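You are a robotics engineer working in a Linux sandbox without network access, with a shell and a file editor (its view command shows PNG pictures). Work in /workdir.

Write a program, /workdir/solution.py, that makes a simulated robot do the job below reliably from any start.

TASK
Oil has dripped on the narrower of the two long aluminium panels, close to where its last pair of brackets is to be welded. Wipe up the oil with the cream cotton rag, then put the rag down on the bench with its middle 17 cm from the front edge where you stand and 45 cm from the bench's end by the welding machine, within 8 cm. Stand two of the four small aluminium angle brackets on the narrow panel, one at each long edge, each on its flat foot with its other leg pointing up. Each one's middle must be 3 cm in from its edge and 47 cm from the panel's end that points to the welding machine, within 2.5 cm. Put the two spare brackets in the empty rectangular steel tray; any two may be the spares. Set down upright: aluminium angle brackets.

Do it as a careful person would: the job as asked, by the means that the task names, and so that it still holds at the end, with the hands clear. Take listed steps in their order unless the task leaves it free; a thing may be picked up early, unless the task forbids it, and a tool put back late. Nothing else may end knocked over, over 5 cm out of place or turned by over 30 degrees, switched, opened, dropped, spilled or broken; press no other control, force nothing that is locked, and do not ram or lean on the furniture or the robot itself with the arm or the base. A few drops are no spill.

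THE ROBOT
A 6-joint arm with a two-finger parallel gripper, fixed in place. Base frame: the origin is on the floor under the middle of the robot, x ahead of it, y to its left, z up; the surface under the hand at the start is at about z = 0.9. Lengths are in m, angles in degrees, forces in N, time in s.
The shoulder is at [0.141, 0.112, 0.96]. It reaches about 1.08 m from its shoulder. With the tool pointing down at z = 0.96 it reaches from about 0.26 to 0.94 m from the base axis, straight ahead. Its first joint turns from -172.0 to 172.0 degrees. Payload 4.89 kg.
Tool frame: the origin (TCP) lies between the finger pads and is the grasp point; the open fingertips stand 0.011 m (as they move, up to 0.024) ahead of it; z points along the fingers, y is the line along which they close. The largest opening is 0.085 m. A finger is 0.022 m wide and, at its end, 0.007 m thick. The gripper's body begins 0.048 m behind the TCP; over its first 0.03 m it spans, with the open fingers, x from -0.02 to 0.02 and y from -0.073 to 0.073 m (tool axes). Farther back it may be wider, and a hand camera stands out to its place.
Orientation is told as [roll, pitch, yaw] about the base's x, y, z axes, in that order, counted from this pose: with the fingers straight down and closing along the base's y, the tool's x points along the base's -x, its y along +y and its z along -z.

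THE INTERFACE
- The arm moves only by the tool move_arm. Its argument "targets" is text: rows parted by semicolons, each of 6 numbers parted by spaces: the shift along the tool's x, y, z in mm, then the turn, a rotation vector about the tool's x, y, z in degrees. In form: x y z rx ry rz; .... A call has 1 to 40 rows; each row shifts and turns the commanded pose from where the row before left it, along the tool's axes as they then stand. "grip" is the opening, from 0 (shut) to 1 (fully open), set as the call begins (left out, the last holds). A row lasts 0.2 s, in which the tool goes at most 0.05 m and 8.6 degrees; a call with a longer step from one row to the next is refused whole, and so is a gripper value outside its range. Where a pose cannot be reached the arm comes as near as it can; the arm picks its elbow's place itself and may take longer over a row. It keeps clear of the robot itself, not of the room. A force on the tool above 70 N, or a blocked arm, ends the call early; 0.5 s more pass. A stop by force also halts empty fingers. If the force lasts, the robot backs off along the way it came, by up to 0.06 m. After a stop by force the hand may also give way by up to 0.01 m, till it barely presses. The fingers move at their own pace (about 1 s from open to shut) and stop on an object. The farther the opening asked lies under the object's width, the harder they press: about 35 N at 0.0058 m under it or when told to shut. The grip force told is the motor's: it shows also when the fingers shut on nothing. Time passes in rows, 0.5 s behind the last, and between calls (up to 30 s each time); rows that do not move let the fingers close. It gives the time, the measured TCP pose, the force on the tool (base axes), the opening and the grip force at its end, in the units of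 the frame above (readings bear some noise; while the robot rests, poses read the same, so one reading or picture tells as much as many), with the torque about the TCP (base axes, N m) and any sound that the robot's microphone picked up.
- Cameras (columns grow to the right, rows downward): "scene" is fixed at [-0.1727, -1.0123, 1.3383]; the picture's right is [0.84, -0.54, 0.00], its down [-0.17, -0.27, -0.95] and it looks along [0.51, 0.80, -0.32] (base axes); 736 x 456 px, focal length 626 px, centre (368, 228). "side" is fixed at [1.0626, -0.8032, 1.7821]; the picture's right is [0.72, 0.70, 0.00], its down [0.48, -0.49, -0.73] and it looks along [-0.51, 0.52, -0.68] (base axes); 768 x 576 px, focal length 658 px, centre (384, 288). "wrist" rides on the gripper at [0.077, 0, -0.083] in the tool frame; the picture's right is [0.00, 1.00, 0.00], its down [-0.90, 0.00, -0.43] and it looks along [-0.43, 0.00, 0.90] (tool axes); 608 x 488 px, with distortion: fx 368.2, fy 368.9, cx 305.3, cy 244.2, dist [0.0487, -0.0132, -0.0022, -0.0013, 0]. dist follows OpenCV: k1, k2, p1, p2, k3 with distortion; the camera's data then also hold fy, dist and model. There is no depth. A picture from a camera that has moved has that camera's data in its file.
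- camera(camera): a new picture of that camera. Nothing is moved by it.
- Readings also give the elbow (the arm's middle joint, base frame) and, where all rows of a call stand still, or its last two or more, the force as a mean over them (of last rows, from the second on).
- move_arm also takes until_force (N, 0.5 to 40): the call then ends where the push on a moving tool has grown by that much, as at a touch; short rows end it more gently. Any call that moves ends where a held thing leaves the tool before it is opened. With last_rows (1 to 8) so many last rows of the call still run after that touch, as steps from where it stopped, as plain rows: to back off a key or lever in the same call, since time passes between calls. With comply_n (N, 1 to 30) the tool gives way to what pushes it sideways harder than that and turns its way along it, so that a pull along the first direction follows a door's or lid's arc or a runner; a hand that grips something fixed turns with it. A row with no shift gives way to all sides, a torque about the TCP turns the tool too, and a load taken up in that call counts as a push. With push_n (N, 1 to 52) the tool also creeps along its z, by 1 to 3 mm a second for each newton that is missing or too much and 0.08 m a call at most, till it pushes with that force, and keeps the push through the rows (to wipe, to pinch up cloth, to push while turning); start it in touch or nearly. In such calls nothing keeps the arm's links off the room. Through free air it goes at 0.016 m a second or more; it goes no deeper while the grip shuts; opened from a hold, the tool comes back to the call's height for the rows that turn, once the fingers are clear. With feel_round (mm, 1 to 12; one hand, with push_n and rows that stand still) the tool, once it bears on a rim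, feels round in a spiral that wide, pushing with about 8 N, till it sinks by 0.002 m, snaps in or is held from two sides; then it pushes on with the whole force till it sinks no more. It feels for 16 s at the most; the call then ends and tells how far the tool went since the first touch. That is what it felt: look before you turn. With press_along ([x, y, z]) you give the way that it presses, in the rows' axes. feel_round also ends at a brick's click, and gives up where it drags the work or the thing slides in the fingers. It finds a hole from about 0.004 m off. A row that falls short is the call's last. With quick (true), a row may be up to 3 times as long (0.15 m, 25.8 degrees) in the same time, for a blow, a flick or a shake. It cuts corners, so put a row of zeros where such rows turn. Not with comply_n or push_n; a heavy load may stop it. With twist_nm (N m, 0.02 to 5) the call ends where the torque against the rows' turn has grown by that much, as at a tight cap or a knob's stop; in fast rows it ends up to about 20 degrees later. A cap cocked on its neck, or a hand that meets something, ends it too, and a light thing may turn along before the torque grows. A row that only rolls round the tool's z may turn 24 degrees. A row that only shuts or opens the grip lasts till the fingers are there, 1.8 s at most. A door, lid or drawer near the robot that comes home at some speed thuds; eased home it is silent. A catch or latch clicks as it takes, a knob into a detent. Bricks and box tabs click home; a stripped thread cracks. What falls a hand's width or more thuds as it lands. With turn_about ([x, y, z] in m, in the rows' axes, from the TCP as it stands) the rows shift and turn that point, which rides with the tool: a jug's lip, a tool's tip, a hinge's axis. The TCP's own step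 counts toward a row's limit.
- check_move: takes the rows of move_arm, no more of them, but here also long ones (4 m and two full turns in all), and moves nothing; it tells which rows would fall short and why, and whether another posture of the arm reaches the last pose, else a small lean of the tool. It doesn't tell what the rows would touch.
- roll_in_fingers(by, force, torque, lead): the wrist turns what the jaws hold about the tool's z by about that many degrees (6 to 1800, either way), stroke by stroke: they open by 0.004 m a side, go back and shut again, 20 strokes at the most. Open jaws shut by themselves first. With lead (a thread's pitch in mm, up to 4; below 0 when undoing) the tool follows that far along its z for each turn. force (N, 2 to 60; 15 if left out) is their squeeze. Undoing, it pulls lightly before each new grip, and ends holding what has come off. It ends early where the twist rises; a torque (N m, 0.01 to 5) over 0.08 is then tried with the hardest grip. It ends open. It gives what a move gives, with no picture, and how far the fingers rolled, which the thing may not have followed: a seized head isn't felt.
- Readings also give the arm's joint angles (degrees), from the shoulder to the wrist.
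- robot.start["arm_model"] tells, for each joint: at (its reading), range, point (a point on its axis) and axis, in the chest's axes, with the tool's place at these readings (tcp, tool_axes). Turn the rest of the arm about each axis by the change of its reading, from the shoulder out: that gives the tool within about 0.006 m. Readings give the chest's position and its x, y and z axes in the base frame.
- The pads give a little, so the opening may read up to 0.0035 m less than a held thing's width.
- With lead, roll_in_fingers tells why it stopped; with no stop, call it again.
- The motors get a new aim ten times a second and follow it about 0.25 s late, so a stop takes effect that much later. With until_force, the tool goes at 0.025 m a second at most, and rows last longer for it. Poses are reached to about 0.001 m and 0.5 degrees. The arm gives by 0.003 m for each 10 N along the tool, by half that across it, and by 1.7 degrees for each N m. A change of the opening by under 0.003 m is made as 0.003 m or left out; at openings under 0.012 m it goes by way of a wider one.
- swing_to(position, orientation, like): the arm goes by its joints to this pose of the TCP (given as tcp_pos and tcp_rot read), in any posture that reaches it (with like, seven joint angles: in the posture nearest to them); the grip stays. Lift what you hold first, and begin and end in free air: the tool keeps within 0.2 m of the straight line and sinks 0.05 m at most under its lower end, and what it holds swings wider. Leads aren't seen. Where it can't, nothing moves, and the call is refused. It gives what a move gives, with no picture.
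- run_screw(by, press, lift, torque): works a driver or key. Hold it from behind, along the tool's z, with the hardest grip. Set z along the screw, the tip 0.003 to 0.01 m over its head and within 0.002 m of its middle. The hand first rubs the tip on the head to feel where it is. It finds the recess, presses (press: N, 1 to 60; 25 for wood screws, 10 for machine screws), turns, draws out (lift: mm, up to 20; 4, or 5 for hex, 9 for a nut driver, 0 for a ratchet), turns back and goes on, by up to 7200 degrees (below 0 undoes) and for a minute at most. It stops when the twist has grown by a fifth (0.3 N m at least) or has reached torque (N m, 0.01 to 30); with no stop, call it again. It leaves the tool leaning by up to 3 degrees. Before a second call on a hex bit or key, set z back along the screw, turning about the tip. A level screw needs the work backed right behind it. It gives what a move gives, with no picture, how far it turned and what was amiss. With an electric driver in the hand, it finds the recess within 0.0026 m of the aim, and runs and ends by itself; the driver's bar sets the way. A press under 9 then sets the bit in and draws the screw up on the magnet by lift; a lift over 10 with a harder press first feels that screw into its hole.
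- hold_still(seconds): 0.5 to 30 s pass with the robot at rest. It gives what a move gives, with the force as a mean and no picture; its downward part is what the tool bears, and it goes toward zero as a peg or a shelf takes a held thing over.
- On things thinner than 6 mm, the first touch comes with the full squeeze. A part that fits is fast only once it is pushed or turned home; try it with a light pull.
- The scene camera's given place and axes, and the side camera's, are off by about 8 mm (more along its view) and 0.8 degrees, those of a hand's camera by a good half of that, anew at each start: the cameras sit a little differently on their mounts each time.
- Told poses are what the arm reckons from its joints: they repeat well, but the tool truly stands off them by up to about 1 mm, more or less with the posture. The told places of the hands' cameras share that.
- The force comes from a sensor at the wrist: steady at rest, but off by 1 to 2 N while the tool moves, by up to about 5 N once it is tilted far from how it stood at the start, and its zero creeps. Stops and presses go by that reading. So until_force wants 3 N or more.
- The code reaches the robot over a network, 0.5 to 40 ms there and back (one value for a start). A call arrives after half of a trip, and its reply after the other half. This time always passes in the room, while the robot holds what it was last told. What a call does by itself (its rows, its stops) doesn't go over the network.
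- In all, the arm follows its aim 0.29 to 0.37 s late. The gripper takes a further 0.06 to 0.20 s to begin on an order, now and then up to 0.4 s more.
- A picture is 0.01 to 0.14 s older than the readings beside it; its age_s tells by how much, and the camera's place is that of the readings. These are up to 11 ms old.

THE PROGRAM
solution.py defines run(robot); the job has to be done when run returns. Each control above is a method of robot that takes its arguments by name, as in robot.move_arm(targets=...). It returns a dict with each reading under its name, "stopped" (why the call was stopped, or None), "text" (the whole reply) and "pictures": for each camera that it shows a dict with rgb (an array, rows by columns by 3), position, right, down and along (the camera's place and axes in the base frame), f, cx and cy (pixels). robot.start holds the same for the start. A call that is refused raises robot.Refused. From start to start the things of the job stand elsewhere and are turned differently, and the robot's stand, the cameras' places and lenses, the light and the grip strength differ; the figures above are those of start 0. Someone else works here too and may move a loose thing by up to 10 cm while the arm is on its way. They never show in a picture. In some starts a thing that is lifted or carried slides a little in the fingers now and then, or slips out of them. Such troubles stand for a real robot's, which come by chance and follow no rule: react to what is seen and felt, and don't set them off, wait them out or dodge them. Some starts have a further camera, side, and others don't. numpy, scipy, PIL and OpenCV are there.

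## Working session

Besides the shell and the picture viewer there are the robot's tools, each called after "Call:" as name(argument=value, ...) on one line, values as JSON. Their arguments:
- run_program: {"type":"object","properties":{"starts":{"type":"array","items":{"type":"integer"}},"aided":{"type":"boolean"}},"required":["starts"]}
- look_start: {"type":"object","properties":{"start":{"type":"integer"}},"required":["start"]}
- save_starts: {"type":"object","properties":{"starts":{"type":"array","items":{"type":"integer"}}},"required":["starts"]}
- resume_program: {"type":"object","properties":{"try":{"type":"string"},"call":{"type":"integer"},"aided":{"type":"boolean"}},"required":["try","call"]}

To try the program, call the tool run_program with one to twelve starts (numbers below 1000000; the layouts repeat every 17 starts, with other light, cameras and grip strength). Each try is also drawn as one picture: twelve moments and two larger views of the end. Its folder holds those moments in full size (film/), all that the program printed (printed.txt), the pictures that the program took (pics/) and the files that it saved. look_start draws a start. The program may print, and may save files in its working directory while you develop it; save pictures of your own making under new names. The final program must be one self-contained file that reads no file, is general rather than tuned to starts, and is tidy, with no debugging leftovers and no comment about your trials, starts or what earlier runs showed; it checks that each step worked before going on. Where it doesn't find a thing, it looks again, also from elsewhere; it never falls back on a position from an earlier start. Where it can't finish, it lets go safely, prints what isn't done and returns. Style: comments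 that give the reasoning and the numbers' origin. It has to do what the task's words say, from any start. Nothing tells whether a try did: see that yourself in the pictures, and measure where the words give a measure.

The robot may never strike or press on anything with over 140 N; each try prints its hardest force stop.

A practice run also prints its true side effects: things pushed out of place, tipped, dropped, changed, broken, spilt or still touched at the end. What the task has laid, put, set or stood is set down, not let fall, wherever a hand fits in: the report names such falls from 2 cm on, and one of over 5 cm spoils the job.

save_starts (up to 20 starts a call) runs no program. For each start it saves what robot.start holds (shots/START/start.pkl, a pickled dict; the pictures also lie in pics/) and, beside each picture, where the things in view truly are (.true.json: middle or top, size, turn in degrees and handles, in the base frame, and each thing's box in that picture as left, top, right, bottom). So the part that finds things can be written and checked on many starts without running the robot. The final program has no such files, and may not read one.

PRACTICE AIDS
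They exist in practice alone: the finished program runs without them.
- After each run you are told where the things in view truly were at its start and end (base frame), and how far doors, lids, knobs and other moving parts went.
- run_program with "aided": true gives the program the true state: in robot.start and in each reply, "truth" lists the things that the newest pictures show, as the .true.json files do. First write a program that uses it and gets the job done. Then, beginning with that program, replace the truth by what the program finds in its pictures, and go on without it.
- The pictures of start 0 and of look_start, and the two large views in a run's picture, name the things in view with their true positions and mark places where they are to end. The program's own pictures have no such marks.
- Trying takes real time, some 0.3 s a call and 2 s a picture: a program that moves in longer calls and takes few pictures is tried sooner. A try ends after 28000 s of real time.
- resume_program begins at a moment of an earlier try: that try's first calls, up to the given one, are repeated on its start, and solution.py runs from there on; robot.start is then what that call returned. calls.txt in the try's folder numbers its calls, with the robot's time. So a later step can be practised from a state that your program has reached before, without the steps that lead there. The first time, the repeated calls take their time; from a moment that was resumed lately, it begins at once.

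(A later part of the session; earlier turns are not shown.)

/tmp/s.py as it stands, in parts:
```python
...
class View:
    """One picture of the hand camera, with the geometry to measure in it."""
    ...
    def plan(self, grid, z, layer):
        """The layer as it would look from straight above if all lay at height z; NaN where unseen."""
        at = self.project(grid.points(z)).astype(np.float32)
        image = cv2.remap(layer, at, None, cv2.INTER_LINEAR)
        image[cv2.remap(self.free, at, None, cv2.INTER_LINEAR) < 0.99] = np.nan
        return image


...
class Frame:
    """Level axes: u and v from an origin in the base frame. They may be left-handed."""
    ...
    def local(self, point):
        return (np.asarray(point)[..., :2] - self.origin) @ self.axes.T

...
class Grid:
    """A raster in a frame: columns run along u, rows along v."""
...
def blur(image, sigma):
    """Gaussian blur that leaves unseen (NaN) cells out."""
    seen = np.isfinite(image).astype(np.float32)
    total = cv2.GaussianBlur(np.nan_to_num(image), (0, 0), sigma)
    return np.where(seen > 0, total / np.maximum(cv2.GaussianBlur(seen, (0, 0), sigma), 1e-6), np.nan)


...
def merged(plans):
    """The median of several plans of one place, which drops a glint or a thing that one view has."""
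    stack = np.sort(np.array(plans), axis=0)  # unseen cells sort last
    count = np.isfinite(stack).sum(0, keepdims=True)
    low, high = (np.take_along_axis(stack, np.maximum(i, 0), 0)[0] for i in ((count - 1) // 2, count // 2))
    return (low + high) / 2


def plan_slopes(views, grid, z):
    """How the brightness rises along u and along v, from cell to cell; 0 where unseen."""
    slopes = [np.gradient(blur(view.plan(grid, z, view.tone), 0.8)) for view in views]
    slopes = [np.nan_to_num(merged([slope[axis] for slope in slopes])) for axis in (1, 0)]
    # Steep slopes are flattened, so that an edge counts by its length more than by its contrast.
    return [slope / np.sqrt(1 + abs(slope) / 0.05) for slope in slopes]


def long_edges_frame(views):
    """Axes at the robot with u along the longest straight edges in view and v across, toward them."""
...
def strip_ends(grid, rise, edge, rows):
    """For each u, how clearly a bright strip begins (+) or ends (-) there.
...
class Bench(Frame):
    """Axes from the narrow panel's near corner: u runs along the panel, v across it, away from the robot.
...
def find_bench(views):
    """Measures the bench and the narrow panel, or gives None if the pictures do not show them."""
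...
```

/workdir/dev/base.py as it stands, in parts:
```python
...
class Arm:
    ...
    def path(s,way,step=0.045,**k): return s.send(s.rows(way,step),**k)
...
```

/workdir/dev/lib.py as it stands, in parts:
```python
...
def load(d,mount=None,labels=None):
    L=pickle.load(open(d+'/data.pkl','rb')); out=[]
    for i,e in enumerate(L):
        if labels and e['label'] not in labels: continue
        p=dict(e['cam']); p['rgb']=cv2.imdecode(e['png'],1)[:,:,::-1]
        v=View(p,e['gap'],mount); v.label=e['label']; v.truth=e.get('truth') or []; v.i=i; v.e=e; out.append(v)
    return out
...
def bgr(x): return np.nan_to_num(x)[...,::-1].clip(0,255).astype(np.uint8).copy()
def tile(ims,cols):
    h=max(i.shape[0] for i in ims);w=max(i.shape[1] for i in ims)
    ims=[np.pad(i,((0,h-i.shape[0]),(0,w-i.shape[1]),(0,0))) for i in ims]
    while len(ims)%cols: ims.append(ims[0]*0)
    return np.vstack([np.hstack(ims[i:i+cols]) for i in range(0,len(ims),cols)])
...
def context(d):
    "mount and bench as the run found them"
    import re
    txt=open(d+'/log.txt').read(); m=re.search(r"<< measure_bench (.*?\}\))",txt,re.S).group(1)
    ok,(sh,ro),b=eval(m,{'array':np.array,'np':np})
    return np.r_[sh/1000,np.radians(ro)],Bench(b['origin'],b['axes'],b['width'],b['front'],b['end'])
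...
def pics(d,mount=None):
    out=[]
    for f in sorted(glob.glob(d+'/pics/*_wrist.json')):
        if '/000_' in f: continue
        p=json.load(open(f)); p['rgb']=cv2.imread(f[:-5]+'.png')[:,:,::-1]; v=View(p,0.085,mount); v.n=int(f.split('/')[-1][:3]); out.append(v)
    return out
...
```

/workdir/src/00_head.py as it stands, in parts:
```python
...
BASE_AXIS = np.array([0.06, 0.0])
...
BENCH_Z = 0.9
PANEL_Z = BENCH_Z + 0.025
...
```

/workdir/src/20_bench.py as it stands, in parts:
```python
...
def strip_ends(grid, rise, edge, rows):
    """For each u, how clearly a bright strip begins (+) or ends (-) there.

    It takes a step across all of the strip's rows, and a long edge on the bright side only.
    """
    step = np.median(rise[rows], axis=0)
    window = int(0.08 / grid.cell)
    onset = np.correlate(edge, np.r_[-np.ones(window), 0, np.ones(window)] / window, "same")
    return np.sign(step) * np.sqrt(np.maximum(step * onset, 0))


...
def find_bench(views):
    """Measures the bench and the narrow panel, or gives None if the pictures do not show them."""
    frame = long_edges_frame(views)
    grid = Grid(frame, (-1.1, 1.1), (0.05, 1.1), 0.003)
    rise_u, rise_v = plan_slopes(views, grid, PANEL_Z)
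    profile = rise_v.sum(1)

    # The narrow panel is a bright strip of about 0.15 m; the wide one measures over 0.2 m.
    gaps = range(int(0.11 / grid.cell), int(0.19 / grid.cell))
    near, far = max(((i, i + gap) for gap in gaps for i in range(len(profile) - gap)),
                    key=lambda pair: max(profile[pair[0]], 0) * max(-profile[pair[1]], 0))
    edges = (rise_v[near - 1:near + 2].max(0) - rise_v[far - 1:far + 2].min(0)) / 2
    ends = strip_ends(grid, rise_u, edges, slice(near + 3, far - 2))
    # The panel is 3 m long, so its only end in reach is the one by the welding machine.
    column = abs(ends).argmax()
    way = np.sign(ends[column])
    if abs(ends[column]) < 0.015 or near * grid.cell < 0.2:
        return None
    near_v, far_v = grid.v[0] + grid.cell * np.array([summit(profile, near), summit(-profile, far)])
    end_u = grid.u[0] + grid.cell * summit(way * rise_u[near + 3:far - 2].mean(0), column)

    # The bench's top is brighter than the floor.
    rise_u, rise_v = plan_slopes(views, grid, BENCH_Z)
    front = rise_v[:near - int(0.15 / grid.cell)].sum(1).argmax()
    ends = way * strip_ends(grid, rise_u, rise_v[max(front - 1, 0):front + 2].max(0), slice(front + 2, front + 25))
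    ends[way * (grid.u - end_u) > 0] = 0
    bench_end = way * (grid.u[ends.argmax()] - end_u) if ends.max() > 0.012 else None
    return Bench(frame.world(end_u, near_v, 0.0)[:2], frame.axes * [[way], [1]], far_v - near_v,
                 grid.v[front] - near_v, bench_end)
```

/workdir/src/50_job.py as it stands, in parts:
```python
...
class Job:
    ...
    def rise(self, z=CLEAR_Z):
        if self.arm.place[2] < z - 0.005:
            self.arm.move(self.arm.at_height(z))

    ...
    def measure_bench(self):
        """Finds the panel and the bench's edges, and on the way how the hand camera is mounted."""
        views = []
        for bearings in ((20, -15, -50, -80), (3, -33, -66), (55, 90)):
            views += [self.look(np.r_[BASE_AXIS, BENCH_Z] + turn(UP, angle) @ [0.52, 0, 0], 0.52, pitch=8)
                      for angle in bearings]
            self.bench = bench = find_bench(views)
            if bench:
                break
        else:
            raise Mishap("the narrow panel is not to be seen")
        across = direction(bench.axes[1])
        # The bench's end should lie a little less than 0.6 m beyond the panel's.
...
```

View /tmp/a.jpg

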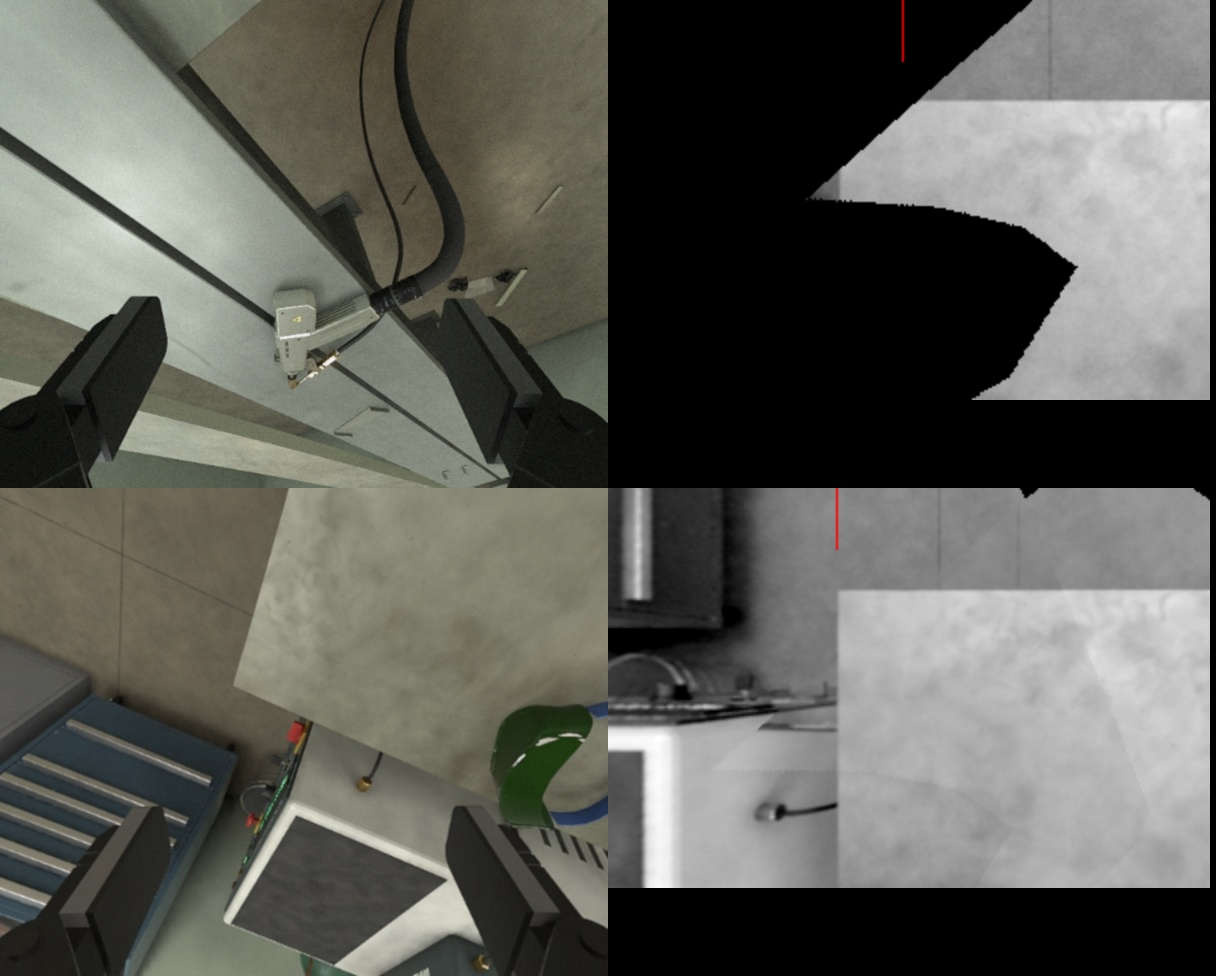

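```bash
cd /workdir && cat > dev/t_end3.py <<'E'
exec(open('/workdir/dev/lib.py').read())
d=sys.argv[1]; V=pics(d)[:4]
frame = long_edges_frame(V); grid = Grid(frame, (-1.1, 1.1), (0.05, 1.1), 0.003)
rise_u, rise_v = plan_slopes(V, grid, PANEL_Z); profile = rise_v.sum(1)
gaps = range(int(0.11 / grid.cell), int(0.19 / grid.cell))
near, far = max(((i, i + gap) for gap in gaps for i in range(len(profile) - gap)), key=lambda pair: max(profile[pair[0]], 0) * max(-profile[pair[1]], 0))
edges = (rise_v[near - 1:near + 2].max(0) - rise_v[far - 1:far + 2].min(0)) / 2
ends = strip_ends(grid, rise_u, edges, slice(near + 3, far - 2))
print(frame.axes, near,far,[(i,round(ends[i],4)) for i in np.argsort(-abs(ends))[:12]], vars(find_bench(V)))
pl=merged([v.plan(grid,PANEL_Z,v.tone) for v in V]); im=cv2.cvtColor(np.nan_to_num((pl-4)*150).clip(0,255).astype(np.uint8),cv2.COLOR_GRAY2BGR)
for r in (near,far): cv2.line(im,(0,r),(30,r),(0,0,255))
cv2.polylines(im,[np.c_[np.arange(len(ends)),320-1000*ends].astype(np.int32)],False,(0,255,0))
cv2.polylines(im,[np.c_[np.arange(len(ends)),340-500*edges].astype(np.int32)],False,(255,255,0))
cv2.imwrite('/tmp/a.jpg',np.vstack([cv2.resize(im,(1216,580)),tile([cv2.resize(bgr(v.rgb),(304,244)) for v in V],4)]))
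E
python dev/t_end3.py runs/023_start113
```

```text
[[ 0.70710678  0.70710678]
 [ 0.70710678 -0.70710678]] 190 238 [(np.int64(550), np.float64(-0.016)), (np.int64(309), np.float64(0.0152)), (np.int64(310), np.float64(0.0152)), (np.int64(301), np.float64(0.0151)), (np.int64(173), np.float64(0.0148)), (np.int64(308), np.float64(0.0146)), (np.int64(303), np.float64(0.0142)), (np.int64(174), np.float64(0.0137)), (np.int64(551), np.float64(-0.0137)), (np.int64(307), np.float64(0.0136)), (np.int64(172), np.float64(0.0134)), (np.int64(302), np.float64(0.0132))] {'origin': array([ 0.8872851 , -0.04742082]), 'axes': array([[-0.70710678, -0.70710678],
       [ 0.70710678, -0.70710678]]), 'width': np.float64(0.14655616325139997), 'front': np.float64(-0.3555104869902133), 'end': np.float64(-0.1035526758073606)}
```

View /tmp/a.jpg

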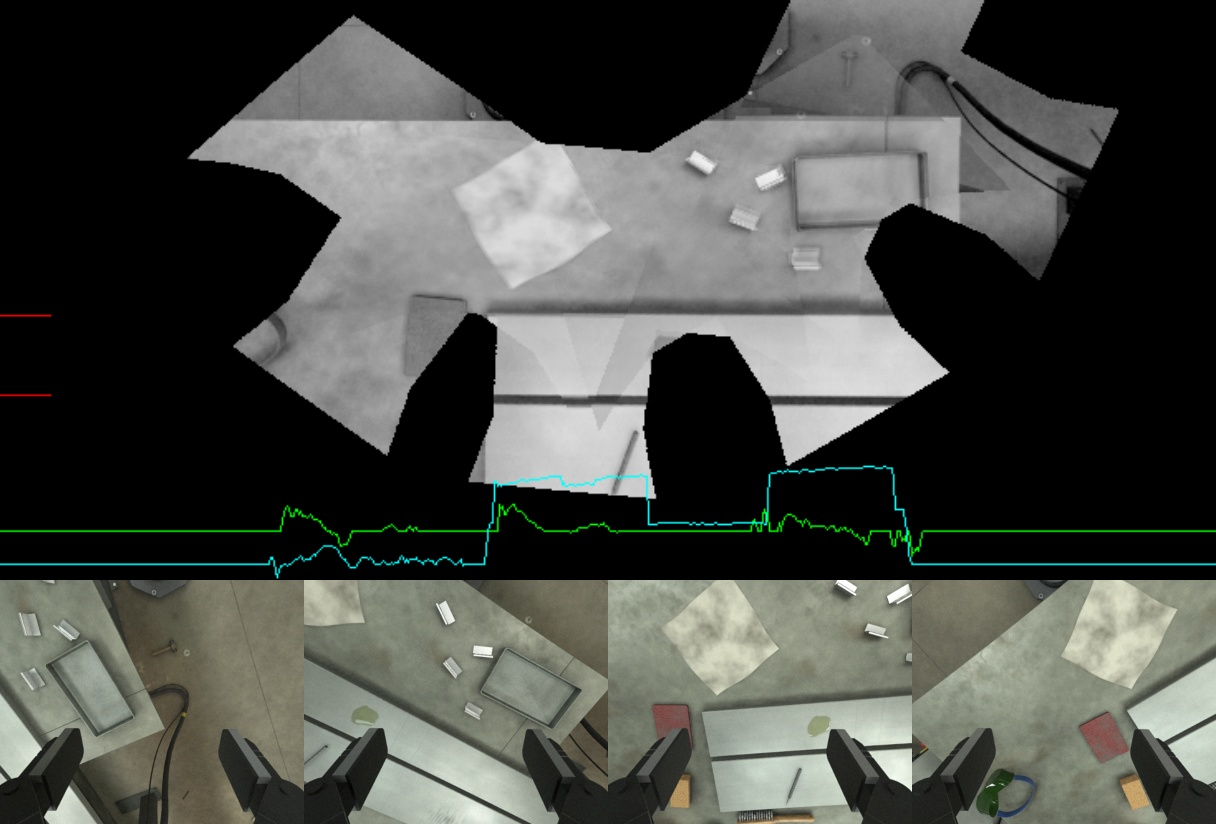

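```bash
cd /workdir && cat > dev/enddata.py <<'E'
exec(open('/workdir/dev/lib.py').read())
# cache the first twelve pictures of each start with its mount and bench
out=[];seen=set()
for d in sorted(glob.glob('runs/0*_start*'))[::-1]:
    s=int(d.split('start')[-1])
    if s in seen: continue
    try:
        if d.startswith('runs/023'):
            mount,b=pickle.load(open(d+'/ctx.pkl','rb'))
            L=[dict(cam={k:x for k,x in v.picture.items() if k!='rgb'},png=cv2.imencode('.png',bgr(v.rgb))[1],gap=0.085) for v in pics(d)[:12]]
        else:
            mount,b=context(d); b=vars(b); L=[e for e in pickle.load(open(d+'/data.pkl','rb')) if e['label']=='measure_bench'][:12]
    except Exception as e: continue
    if len(L)<12: continue
    seen.add(s); out.append(dict(d=d,mount=mount,b=b,first=L))
print([o['d'][5:] for o in out]); pickle.dump(out,open('/tmp/enddata.pkl','wb'))
E
python dev/enddata.py
cat > dev/t_end4.py <<'E'
exec(open('/workdir/dev/lib.py').read())
def view(e,mount):
    p=dict(e['cam']); p['rgb']=cv2.imdecode(e['png'],1)[:,:,::-1]; return View(p,e['gap'],mount)
def parts(grid, rise, edge, rows):
    step = np.median(rise[rows], axis=0); window = int(0.08 / grid.cell)
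    return step, np.correlate(edge, np.r_[-np.ones(window), 0, np.ones(window)] / window, "same")
def rep(grid,step,onset,u):
    m=np.sign(step)*np.minimum(abs(step),abs(onset))*(step*onset>0); t=abs(grid.u-u)<0.02; i=np.argmax(abs(m)*t); j=np.argmax(abs(m)*~t*(grid.u<(u+0.55 if rep.b else 9)))
    return 'step %.3f onset %.3f false %.3f at %+.2f'%(step[i],onset[i],m[j],grid.u[j]-u)
for r in pickle.load(open('/tmp/enddata.pkl','rb'))[int(sys.argv[1])::2]:
    b=Bench(**r['b']); o=[]
    for V in ([view(e,None) for e in r['first'][:4]],[view(e,r['mount']) for e in r['first']]):
        frame=Frame(BASE_AXIS,b.axes); grid = Grid(frame, (-1.1, 1.1), (0.05, 1.1), 0.003); u0,v0=frame.local(b.origin)
        rise_u, rise_v = plan_slopes(V, grid, PANEL_Z); profile = rise_v.sum(1)
        gaps = range(int(0.11 / grid.cell), int(0.19 / grid.cell))
        near, far = max(((i, i + gap) for gap in gaps for i in range(len(profile) - gap)), key=lambda pair: max(profile[pair[0]], 0) * max(-profile[pair[1]], 0))
        edges = (rise_v[near - 1:near + 2].max(0) - rise_v[far - 1:far + 2].min(0)) / 2
        rep.b=0; o.append(('!!' if abs(grid.v[near]-v0)>0.02 else '')+rep(grid,*parts(grid, rise_u, edges, slice(near + 3, far - 2)),u0))
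    rise_u, rise_v = plan_slopes(V, grid, BENCH_Z); front = rise_v[:near - int(0.15 / grid.cell)].sum(1).argmax()
    rep.b=1; o.append(rep(grid,*parts(grid, rise_u, rise_v[max(front - 1, 0):front + 2].max(0), slice(front + 2, front + 25)),u0-0.569))
    print(r['d'][14:].ljust(3),' | '.join(o))
E
(python dev/t_end4.py 0 > /tmp/e0 & python dev/t_end4.py 1 > /tmp/e1; wait); cat /tmp/e0 /tmp/e1 | sort -n | sed 's/step //g;s/onset //g;s/false/f/g'
```

```text
['023_start113', '023_start112', '023_start111', '023_start110', '023_start109', '023_start108', '023_start107', '023_start106', '023_start105', '023_start104', '023_start103', '023_start102', '022_start40', '022_start36', '022_start35', '021_start50', '021_start47', '021_start43', '021_start42', '021_start41', '021_start39', '021_start38', '021_start37', '021_start34', '019_start25', '018_start21', '017_start26', '016_start29', '015_start27', '013_start22', '013_start2', '013_start18', '010_start28', '010_start24', '010_start23', '010_start20', '010_start17', '009_start15', '009_start13']
2   0.079 0.105 f 0.011 at -0.33 | 0.078 0.107 f 0.046 at -0.04 | 0.073 0.073 f 0.008 at +0.06
13  0.103 0.099 f 0.029 at -0.05 | 0.081 0.104 f 0.030 at -0.04 | 0.071 0.070 f -0.010 at +0.39
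15  0.075 0.106 f 0.009 at -0.32 | 0.078 0.108 f 0.045 at -0.04 | 0.075 0.076 f 0.007 at -0.05
17  0.075 0.102 f -0.007 at -0.26 | 0.077 0.105 f 0.044 at -0.04 | 0.072 0.073 f 0.008 at -0.04
18  0.078 0.090 f 0.012 at -0.03 | 0.077 0.101 f 0.039 at -0.04 | 0.073 0.074 f 0.008 at +0.05
20  0.077 0.093 f -0.008 at -0.40 | 0.076 0.097 f 0.041 at -0.04 | 0.072 0.068 f 0.009 at +0.25
21  0.091 0.101 f 0.011 at -0.36 | 0.081 0.106 f 0.045 at -0.04 | 0.068 0.068 f 0.012 at -0.06
22  0.071 0.099 f -0.010 at -0.41 | 0.079 0.096 f 0.044 at -0.04 | 0.073 0.074 f 0.009 at -0.18
23  0.087 0.076 f 0.036 at -0.05 | 0.083 0.103 f 0.030 at -0.04 | 0.070 0.072 f 0.014 at -0.06
24  0.003 0.098 f 0.006 at +0.05 | 0.068 0.102 f 0.048 at -0.04 | 0.070 0.070 f 0.015 at -0.15
25  0.087 0.103 f 0.034 at -0.04 | 0.089 0.104 f 0.041 at -0.04 | 0.070 0.071 f 0.014 at -0.07
26  0.090 0.102 f 0.011 at -0.36 | 0.079 0.106 f 0.043 at -0.04 | 0.070 0.066 f 0.011 at -0.06
27  0.077 0.105 f 0.008 at -0.32 | 0.076 0.099 f 0.043 at -0.04 | 0.067 0.069 f 0.013 at -0.04
28  0.000 0.000 f 0.010 at -0.36 | 0.076 0.103 f -0.044 at +1.27 | 0.000 0.000 f 0.011 at +0.06
29  0.100 0.102 f 0.026 at -0.04 | 0.081 0.103 f 0.038 at -0.04 | 0.068 0.068 f -0.011 at +0.39
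34  0.073 0.100 f -0.012 at -0.40 | 0.075 0.101 f 0.044 at -0.04 | 0.070 0.077 f -0.007 at +0.38
35  0.077 0.102 f -0.011 at -0.40 | 0.076 0.104 f 0.045 at -0.04 | 0.072 0.076 f 0.007 at +0.05
36  0.078 0.105 f 0.023 at -0.03 | 0.080 0.105 f 0.045 at -0.04 | 0.074 0.075 f 0.008 at +0.06
37  0.075 0.100 f -0.010 at -0.40 | 0.077 0.106 f 0.043 at -0.04 | 0.072 0.075 f -0.007 at +0.38
38  0.075 0.097 f 0.021 at -0.03 | 0.078 0.098 f 0.044 at -0.04 | 0.066 0.064 f 0.011 at -0.06
39  0.080 0.106 f -0.012 at -0.39 | 0.077 0.104 f 0.042 at -0.04 | 0.072 0.072 f 0.009 at -0.04
40  0.088 0.100 f 0.039 at -0.05 | 0.086 0.103 f 0.037 at -0.04 | 0.071 0.073 f 0.010 at -0.07
41  0.003 0.092 f 0.006 at +0.04 | 0.068 0.096 f 0.045 at -0.03 | 0.068 0.068 f 0.013 at -0.17
42  0.091 0.107 f 0.044 at -0.03 | 0.091 0.106 f 0.038 at -0.04 | 0.071 0.075 f 0.009 at -0.16
43  0.072 0.100 f 0.013 at -0.37 | 0.080 0.107 f 0.045 at -0.04 | 0.071 0.067 f 0.013 at -0.06
47  0.093 0.091 f 0.031 at -0.04 | 0.080 0.100 f 0.036 at -0.04 | 0.070 0.071 f -0.012 at +0.39
50  0.090 0.103 f 0.013 at -0.36 | 0.080 0.105 f 0.043 at -0.04 | 0.071 0.070 f 0.012 at -0.05
102 0.078 0.104 f -0.010 at -0.41 | 0.079 0.105 f 0.044 at -0.04 | 0.073 0.075 f -0.008 at +0.38
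103 0.075 0.102 f -0.007 at -0.26 | 0.075 0.101 f 0.043 at -0.04 | 0.073 0.074 f 0.010 at -0.04
104 0.075 0.105 f -0.011 at -0.41 | 0.075 0.104 f 0.046 at -0.04 | 0.076 0.077 f 0.008 at -0.18
105 0.078 0.099 f -0.011 at -0.41 | 0.078 0.105 f 0.048 at -0.04 | 0.076 0.078 f 0.009 at +0.05
106 0.087 0.106 f 0.012 at -0.36 | 0.080 0.103 f 0.046 at -0.04 | 0.069 0.068 f 0.012 at -0.06
107 0.075 0.105 f -0.007 at -0.27 | 0.074 0.106 f 0.048 at -0.04 | 0.074 0.075 f 0.008 at +0.05
108 0.080 0.094 f 0.041 at -0.04 | 0.083 0.098 f 0.042 at -0.04 | 0.070 0.072 f 0.010 at -0.06
109 0.004 0.092 f 0.007 at +0.05 | 0.067 0.097 f 0.048 at -0.03 | 0.071 0.070 f 0.011 at -0.13
110 0.087 0.093 f 0.039 at -0.05 | 0.087 0.108 f 0.035 at -0.04 | 0.074 0.076 f 0.010 at -0.07
111 0.085 0.101 f 0.009 at -0.35 | 0.078 0.102 f 0.040 at -0.04 | 0.069 0.068 f -0.011 at +0.51
112 0.077 0.098 f 0.009 at -0.03 | 0.077 0.101 f 0.045 at -0.04 | 0.068 0.067 f 0.015 at -0.04
113 0.000 0.000 f 0.012 at -0.36 | 0.069 0.100 f -0.038 at +1.27 | 0.000 0.000 f -0.011 at +0.39
```

```bash
cd /workdir && python - <<'E'
def rep(p,old,new):
    s=open(p).read(); assert s.count(old)==1,(p,old); open(p,'w').write(s.replace(old,new))
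rep('src/20_bench.py','''    """For each u, how clearly a bright strip begins (+) or ends (-) there.

    It takes a step across all of the strip's rows, and a long edge on the bright side only.
    """
''','''    """For each u, how clearly a bright strip begins (+) or ends (-) there; 0 where it does not.

    It takes a step across all of the strip's rows, and a long edge on the bright side only.
    """
''')
rep('src/20_bench.py','''    return np.sign(step) * np.sqrt(np.maximum(step * onset, 0))
''','''    # At a true end both come to 0.06 and more. Where the strip only runs out of the pictures, the
    # long edge stops as well, but the step stays under 0.015.
    clarity = np.minimum(abs(step), np.sign(step) * onset)
    return np.sign(step) * clarity * (clarity > 0.03)
''')
rep('src/20_bench.py','''    if abs(ends[column]) < 0.015 or near * grid.cell < 0.2:''','''    if not way or near * grid.cell < 0.2:''')
rep('src/20_bench.py','''if ends.max() > 0.012 else None''','''if ends.max() > 0 else None''')
rep('src/50_job.py','''        views = []
        for bearings in ((20''','''        views = []
        # The fingers hide a part of each picture, so a second round looks between those of the first.
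        for bearings in ((20''')
E
cat > dev/t_end5.py <<'E'
exec(open('/workdir/dev/lib.py').read())
def view(e,mount):
    p=dict(e['cam']); p['rgb']=cv2.imdecode(e['png'],1)[:,:,::-1]; return View(p,e['gap'],mount)
for r in pickle.load(open('/tmp/enddata.pkl','rb'))[int(sys.argv[1])::2]:
    b=Bench(**r['b']); o=[]
    for V in ([view(e,None) for e in r['first'][:4]],[view(e,r['mount']) for e in r['first']]):
        f=find_bench(V); o.append(f and '%s way %.0f w %.3f front %.3f end %s'%((1000*b.local(f.origin)).round(),f.axes[0]@b.axes[0],f.width,f.front,f.end and round(f.end,3)))
    print(r['d'][14:].ljust(3),*o,sep=' | ')
E
(python dev/t_end5.py 0 > /tmp/e0 & python dev/t_end5.py 1 > /tmp/e1; wait); cat /tmp/e0 /tmp/e1 | sort -n
```

```text
2   | [2. 4.] way 1 w 0.148 front -0.360 end -0.571 | [0. 0.] way 1 w 0.148 front -0.357 end -0.572
13  | [-4.  1.] way 1 w 0.148 front -0.359 end -0.568 | [-0. -0.] way 1 w 0.147 front -0.358 end -0.569
15  | [1. 4.] way 1 w 0.148 front -0.360 end -0.565 | [-0.  0.] way 1 w 0.148 front -0.360 end -0.568
17  | [ 4. -6.] way 1 w 0.143 front -0.350 end -0.561 | [ 0. -0.] way 1 w 0.147 front -0.357 end -0.567
18  | [ 5. -2.] way 1 w 0.143 front -0.357 end -0.556 | [ 0. -0.] way 1 w 0.148 front -0.357 end -0.57
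20  | [-2. -1.] way 1 w 0.148 front -0.357 end -0.567 | [-0. -0.] way 1 w 0.148 front -0.359 end -0.566
21  | [-1. -4.] way 1 w 0.145 front -0.356 end None | [ 0. -0.] way 1 w 0.147 front -0.357 end -0.569
22  | [-2.  8.] way 1 w 0.149 front -0.361 end -0.571 | [-0. -0.] way 1 w 0.148 front -0.356 end -0.567
23  | [-8.  4.] way 1 w 0.146 front -0.360 end None | [-0.  0.] way 1 w 0.148 front -0.359 end -0.569
24  | None | [0. 0.] way 1 w 0.146 front -0.359 end -0.571
25  | [-3.  3.] way 1 w 0.147 front -0.359 end None | [-0.  0.] way 1 w 0.147 front -0.356 end -0.569
26  | [ 5. -4.] way 1 w 0.147 front -0.359 end None | [-0.  0.] way 1 w 0.147 front -0.358 end -0.571
27  | [-0. -1.] way 1 w 0.147 front -0.361 end None | [-0. -0.] way 1 w 0.148 front -0.356 end -0.569
28  | None | [-0. -0.] way 1 w 0.147 front -0.355 end None
29  | [-1. -3.] way 1 w 0.147 front -0.355 end -0.561 | [0. 0.] way 1 w 0.147 front -0.358 end -0.567
34  | [-2. -2.] way 1 w 0.149 front -0.357 end -0.569 | [-0.  0.] way 1 w 0.148 front -0.357 end -0.57
35  | [-1.  6.] way 1 w 0.150 front -0.362 end -0.574 | [ 0. -0.] way 1 w 0.147 front -0.357 end -0.568
36  | [ 4. -1.] way 1 w 0.145 front -0.354 end -0.562 | [ 0. -0.] way 1 w 0.147 front -0.356 end -0.572
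37  | [1. 3.] way 1 w 0.147 front -0.354 end -0.569 | [-0. -0.] way 1 w 0.147 front -0.358 end -0.568
38  | [ 5. -1.] way 1 w 0.145 front -0.353 end None | [-0.  0.] way 1 w 0.147 front -0.358 end -0.568
39  | [ 6. -5.] way 1 w 0.144 front -0.353 end -0.56 | [ 0. -0.] way 1 w 0.147 front -0.356 end -0.568
40  | [-5. -0.] way 1 w 0.147 front -0.357 end None | [0. 0.] way 1 w 0.147 front -0.356 end -0.566
41  | None | [-0. -0.] way 1 w 0.147 front -0.356 end -0.569
42  | [ 5. -2.] way 1 w 0.143 front -0.353 end None | [-0. -0.] way 1 w 0.147 front -0.359 end -0.569
43  | [ 1. -3.] way 1 w 0.150 front -0.360 end None | [-0.  0.] way 1 w 0.147 front -0.357 end -0.569
47  | [ 1. -0.] way 1 w 0.150 front -0.359 end -0.564 | [-0. -0.] way 1 w 0.147 front -0.357 end -0.57
50  | [0. 4.] way 1 w 0.148 front -0.357 end None | [ 0. -0.] way 1 w 0.147 front -0.357 end -0.569
102 | [-6. -1.] way 1 w 0.148 front -0.356 end -0.567 | [0. 0.] way 1 w 0.147 front -0.357 end -0.569
103 | [ 1. -6.] way 1 w 0.143 front -0.353 end -0.558 | [0. 0.] way 1 w 0.147 front -0.356 end -0.568
104 | [-4. -1.] way 1 w 0.149 front -0.361 end -0.569 | [0. 0.] way 1 w 0.147 front -0.357 end -0.57
105 | [-2.  2.] way 1 w 0.147 front -0.358 end -0.567 | [0. 0.] way 1 w 0.147 front -0.357 end -0.567
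106 | [ 1. -0.] way 1 w 0.149 front -0.361 end None | [0. 0.] way 1 w 0.147 front -0.358 end -0.572
107 | [-6. -7.] way 1 w 0.146 front -0.355 end -0.567 | [0. 0.] way 1 w 0.147 front -0.358 end -0.57
108 | [-2. -3.] way 1 w 0.146 front -0.353 end None | [0. 0.] way 1 w 0.147 front -0.356 end -0.568
109 | None | [0. 0.] way 1 w 0.148 front -0.358 end -0.569
110 | [-9. -2.] way 1 w 0.146 front -0.356 end None | [0. 0.] way 1 w 0.147 front -0.359 end -0.569
111 | [-3. -2.] way 1 w 0.148 front -0.356 end None | [-0.  0.] way 1 w 0.148 front -0.358 end -0.569
112 | [3. 4.] way 1 w 0.146 front -0.356 end None | [0. 0.] way 1 w 0.148 front -0.357 end -0.568
113 | None | [0. 0.] way 1 w 0.147 front -0.356 end None
```

```bash
cd /workdir && cat > dev/oil2.py <<'E'
exec(open('/workdir/dev/lib.py').read())
# panel before (first pictures) and after (the last survey), for clean runs
import os
ims=[]
for d in sys.argv[1:]:
    if os.path.exists(d+'/ctx.pkl'): mount,b=pickle.load(open(d+'/ctx.pkl','rb')); b=Bench(**b)
    else:
        V=pics(d)[:15]; mount=None; b=find_bench(V)
    V=pics(d,mount); g=Grid(b,(0.05,0.62),(-0.01,0.16),0.0018); row=[]
    def best(vs):
        return max(vs,key=lambda v:np.isfinite(v.plan(g,PANEL_Z,v.tone)).sum()*(v.place[2]<1.3))
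    for v in (best(V[:15]),best(V[18:])):
        row.append(bgr(v.plan(g,PANEL_Z,v.rgb)))
    y=v.plan(g,PANEL_Z,v.yellowness); y=blur(y,1.5); y=np.nan_to_num(128+(y-np.nanmedian(y))*900).clip(0,255).astype(np.uint8)
    row.append(cv2.cvtColor(y,cv2.COLOR_GRAY2BGR)); cv2.putText(row[0],d.split('start')[-1],(3,14),0,0.5,(0,0,255),1); ims+=row
cv2.imwrite('/tmp/a.jpg',tile(ims,3))
E
python dev/oil2.py runs/023_start*
```

```text
(no output)
```

View /tmp/a.jpg

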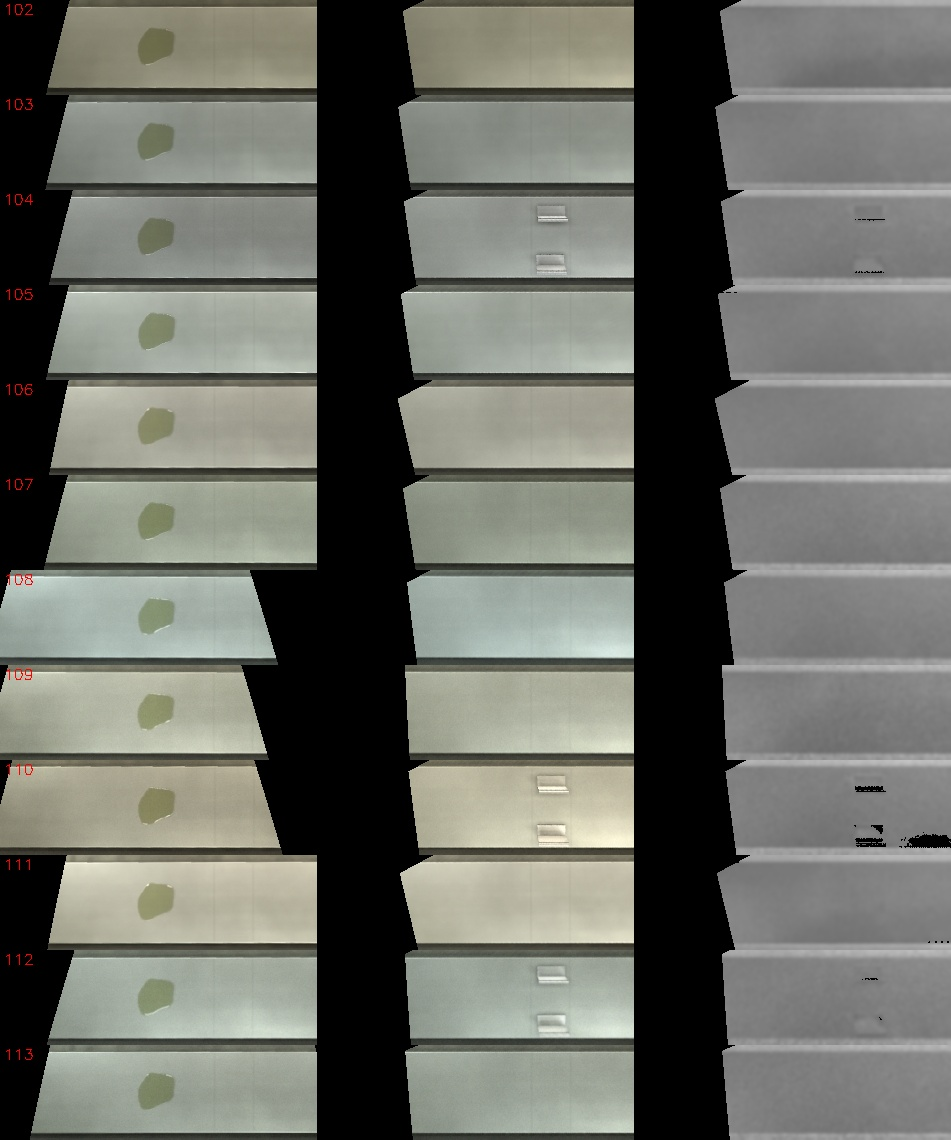

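View /workdir/runs/023_start106/film.png

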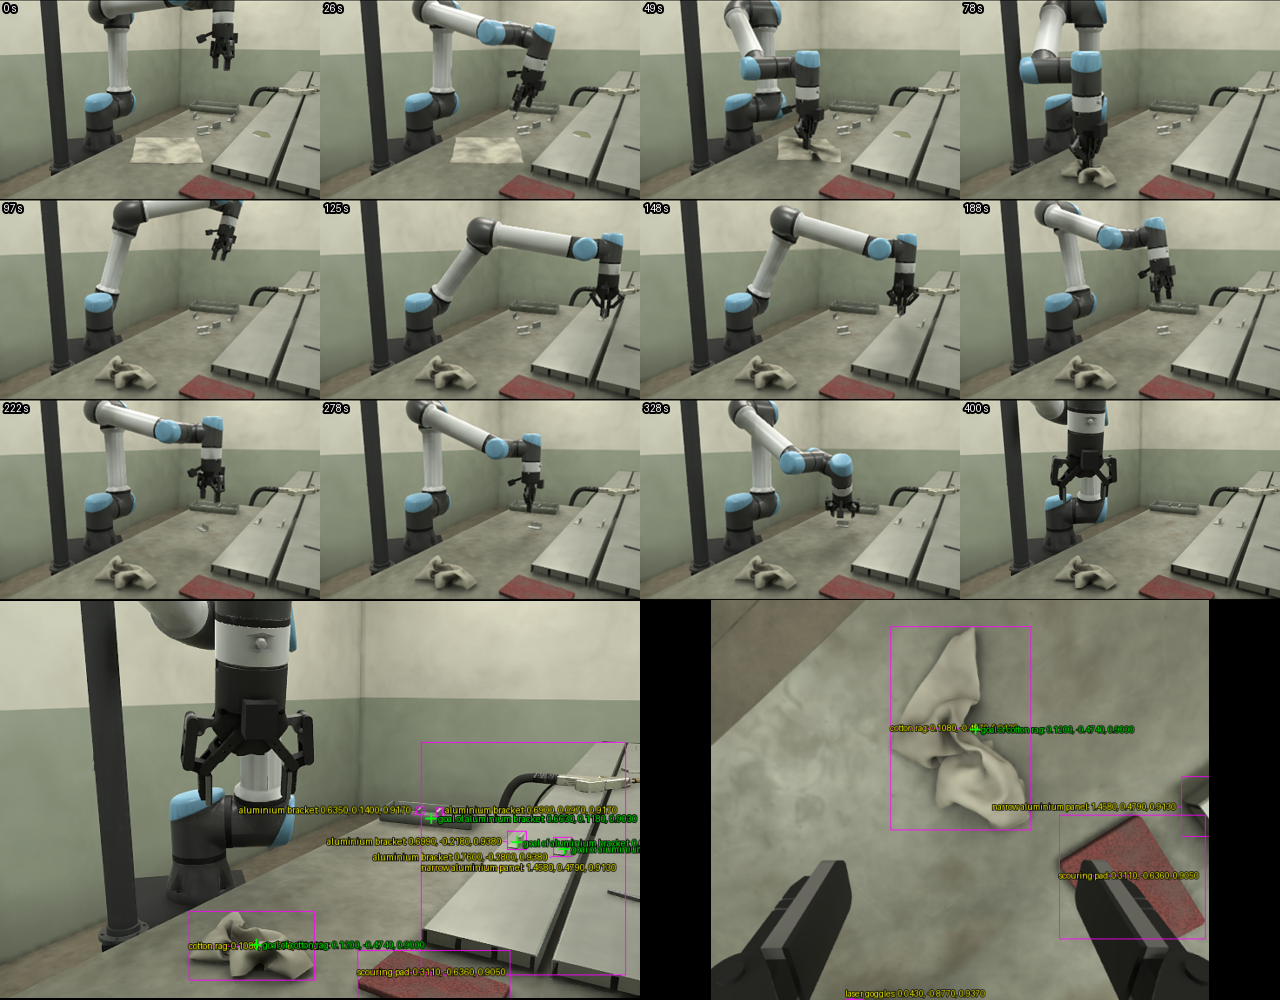

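```bash
cd /workdir && cat src/*.py > solution.py && python -c "import solution" && rm -rf __pycache__
```

```text
(no output)
```

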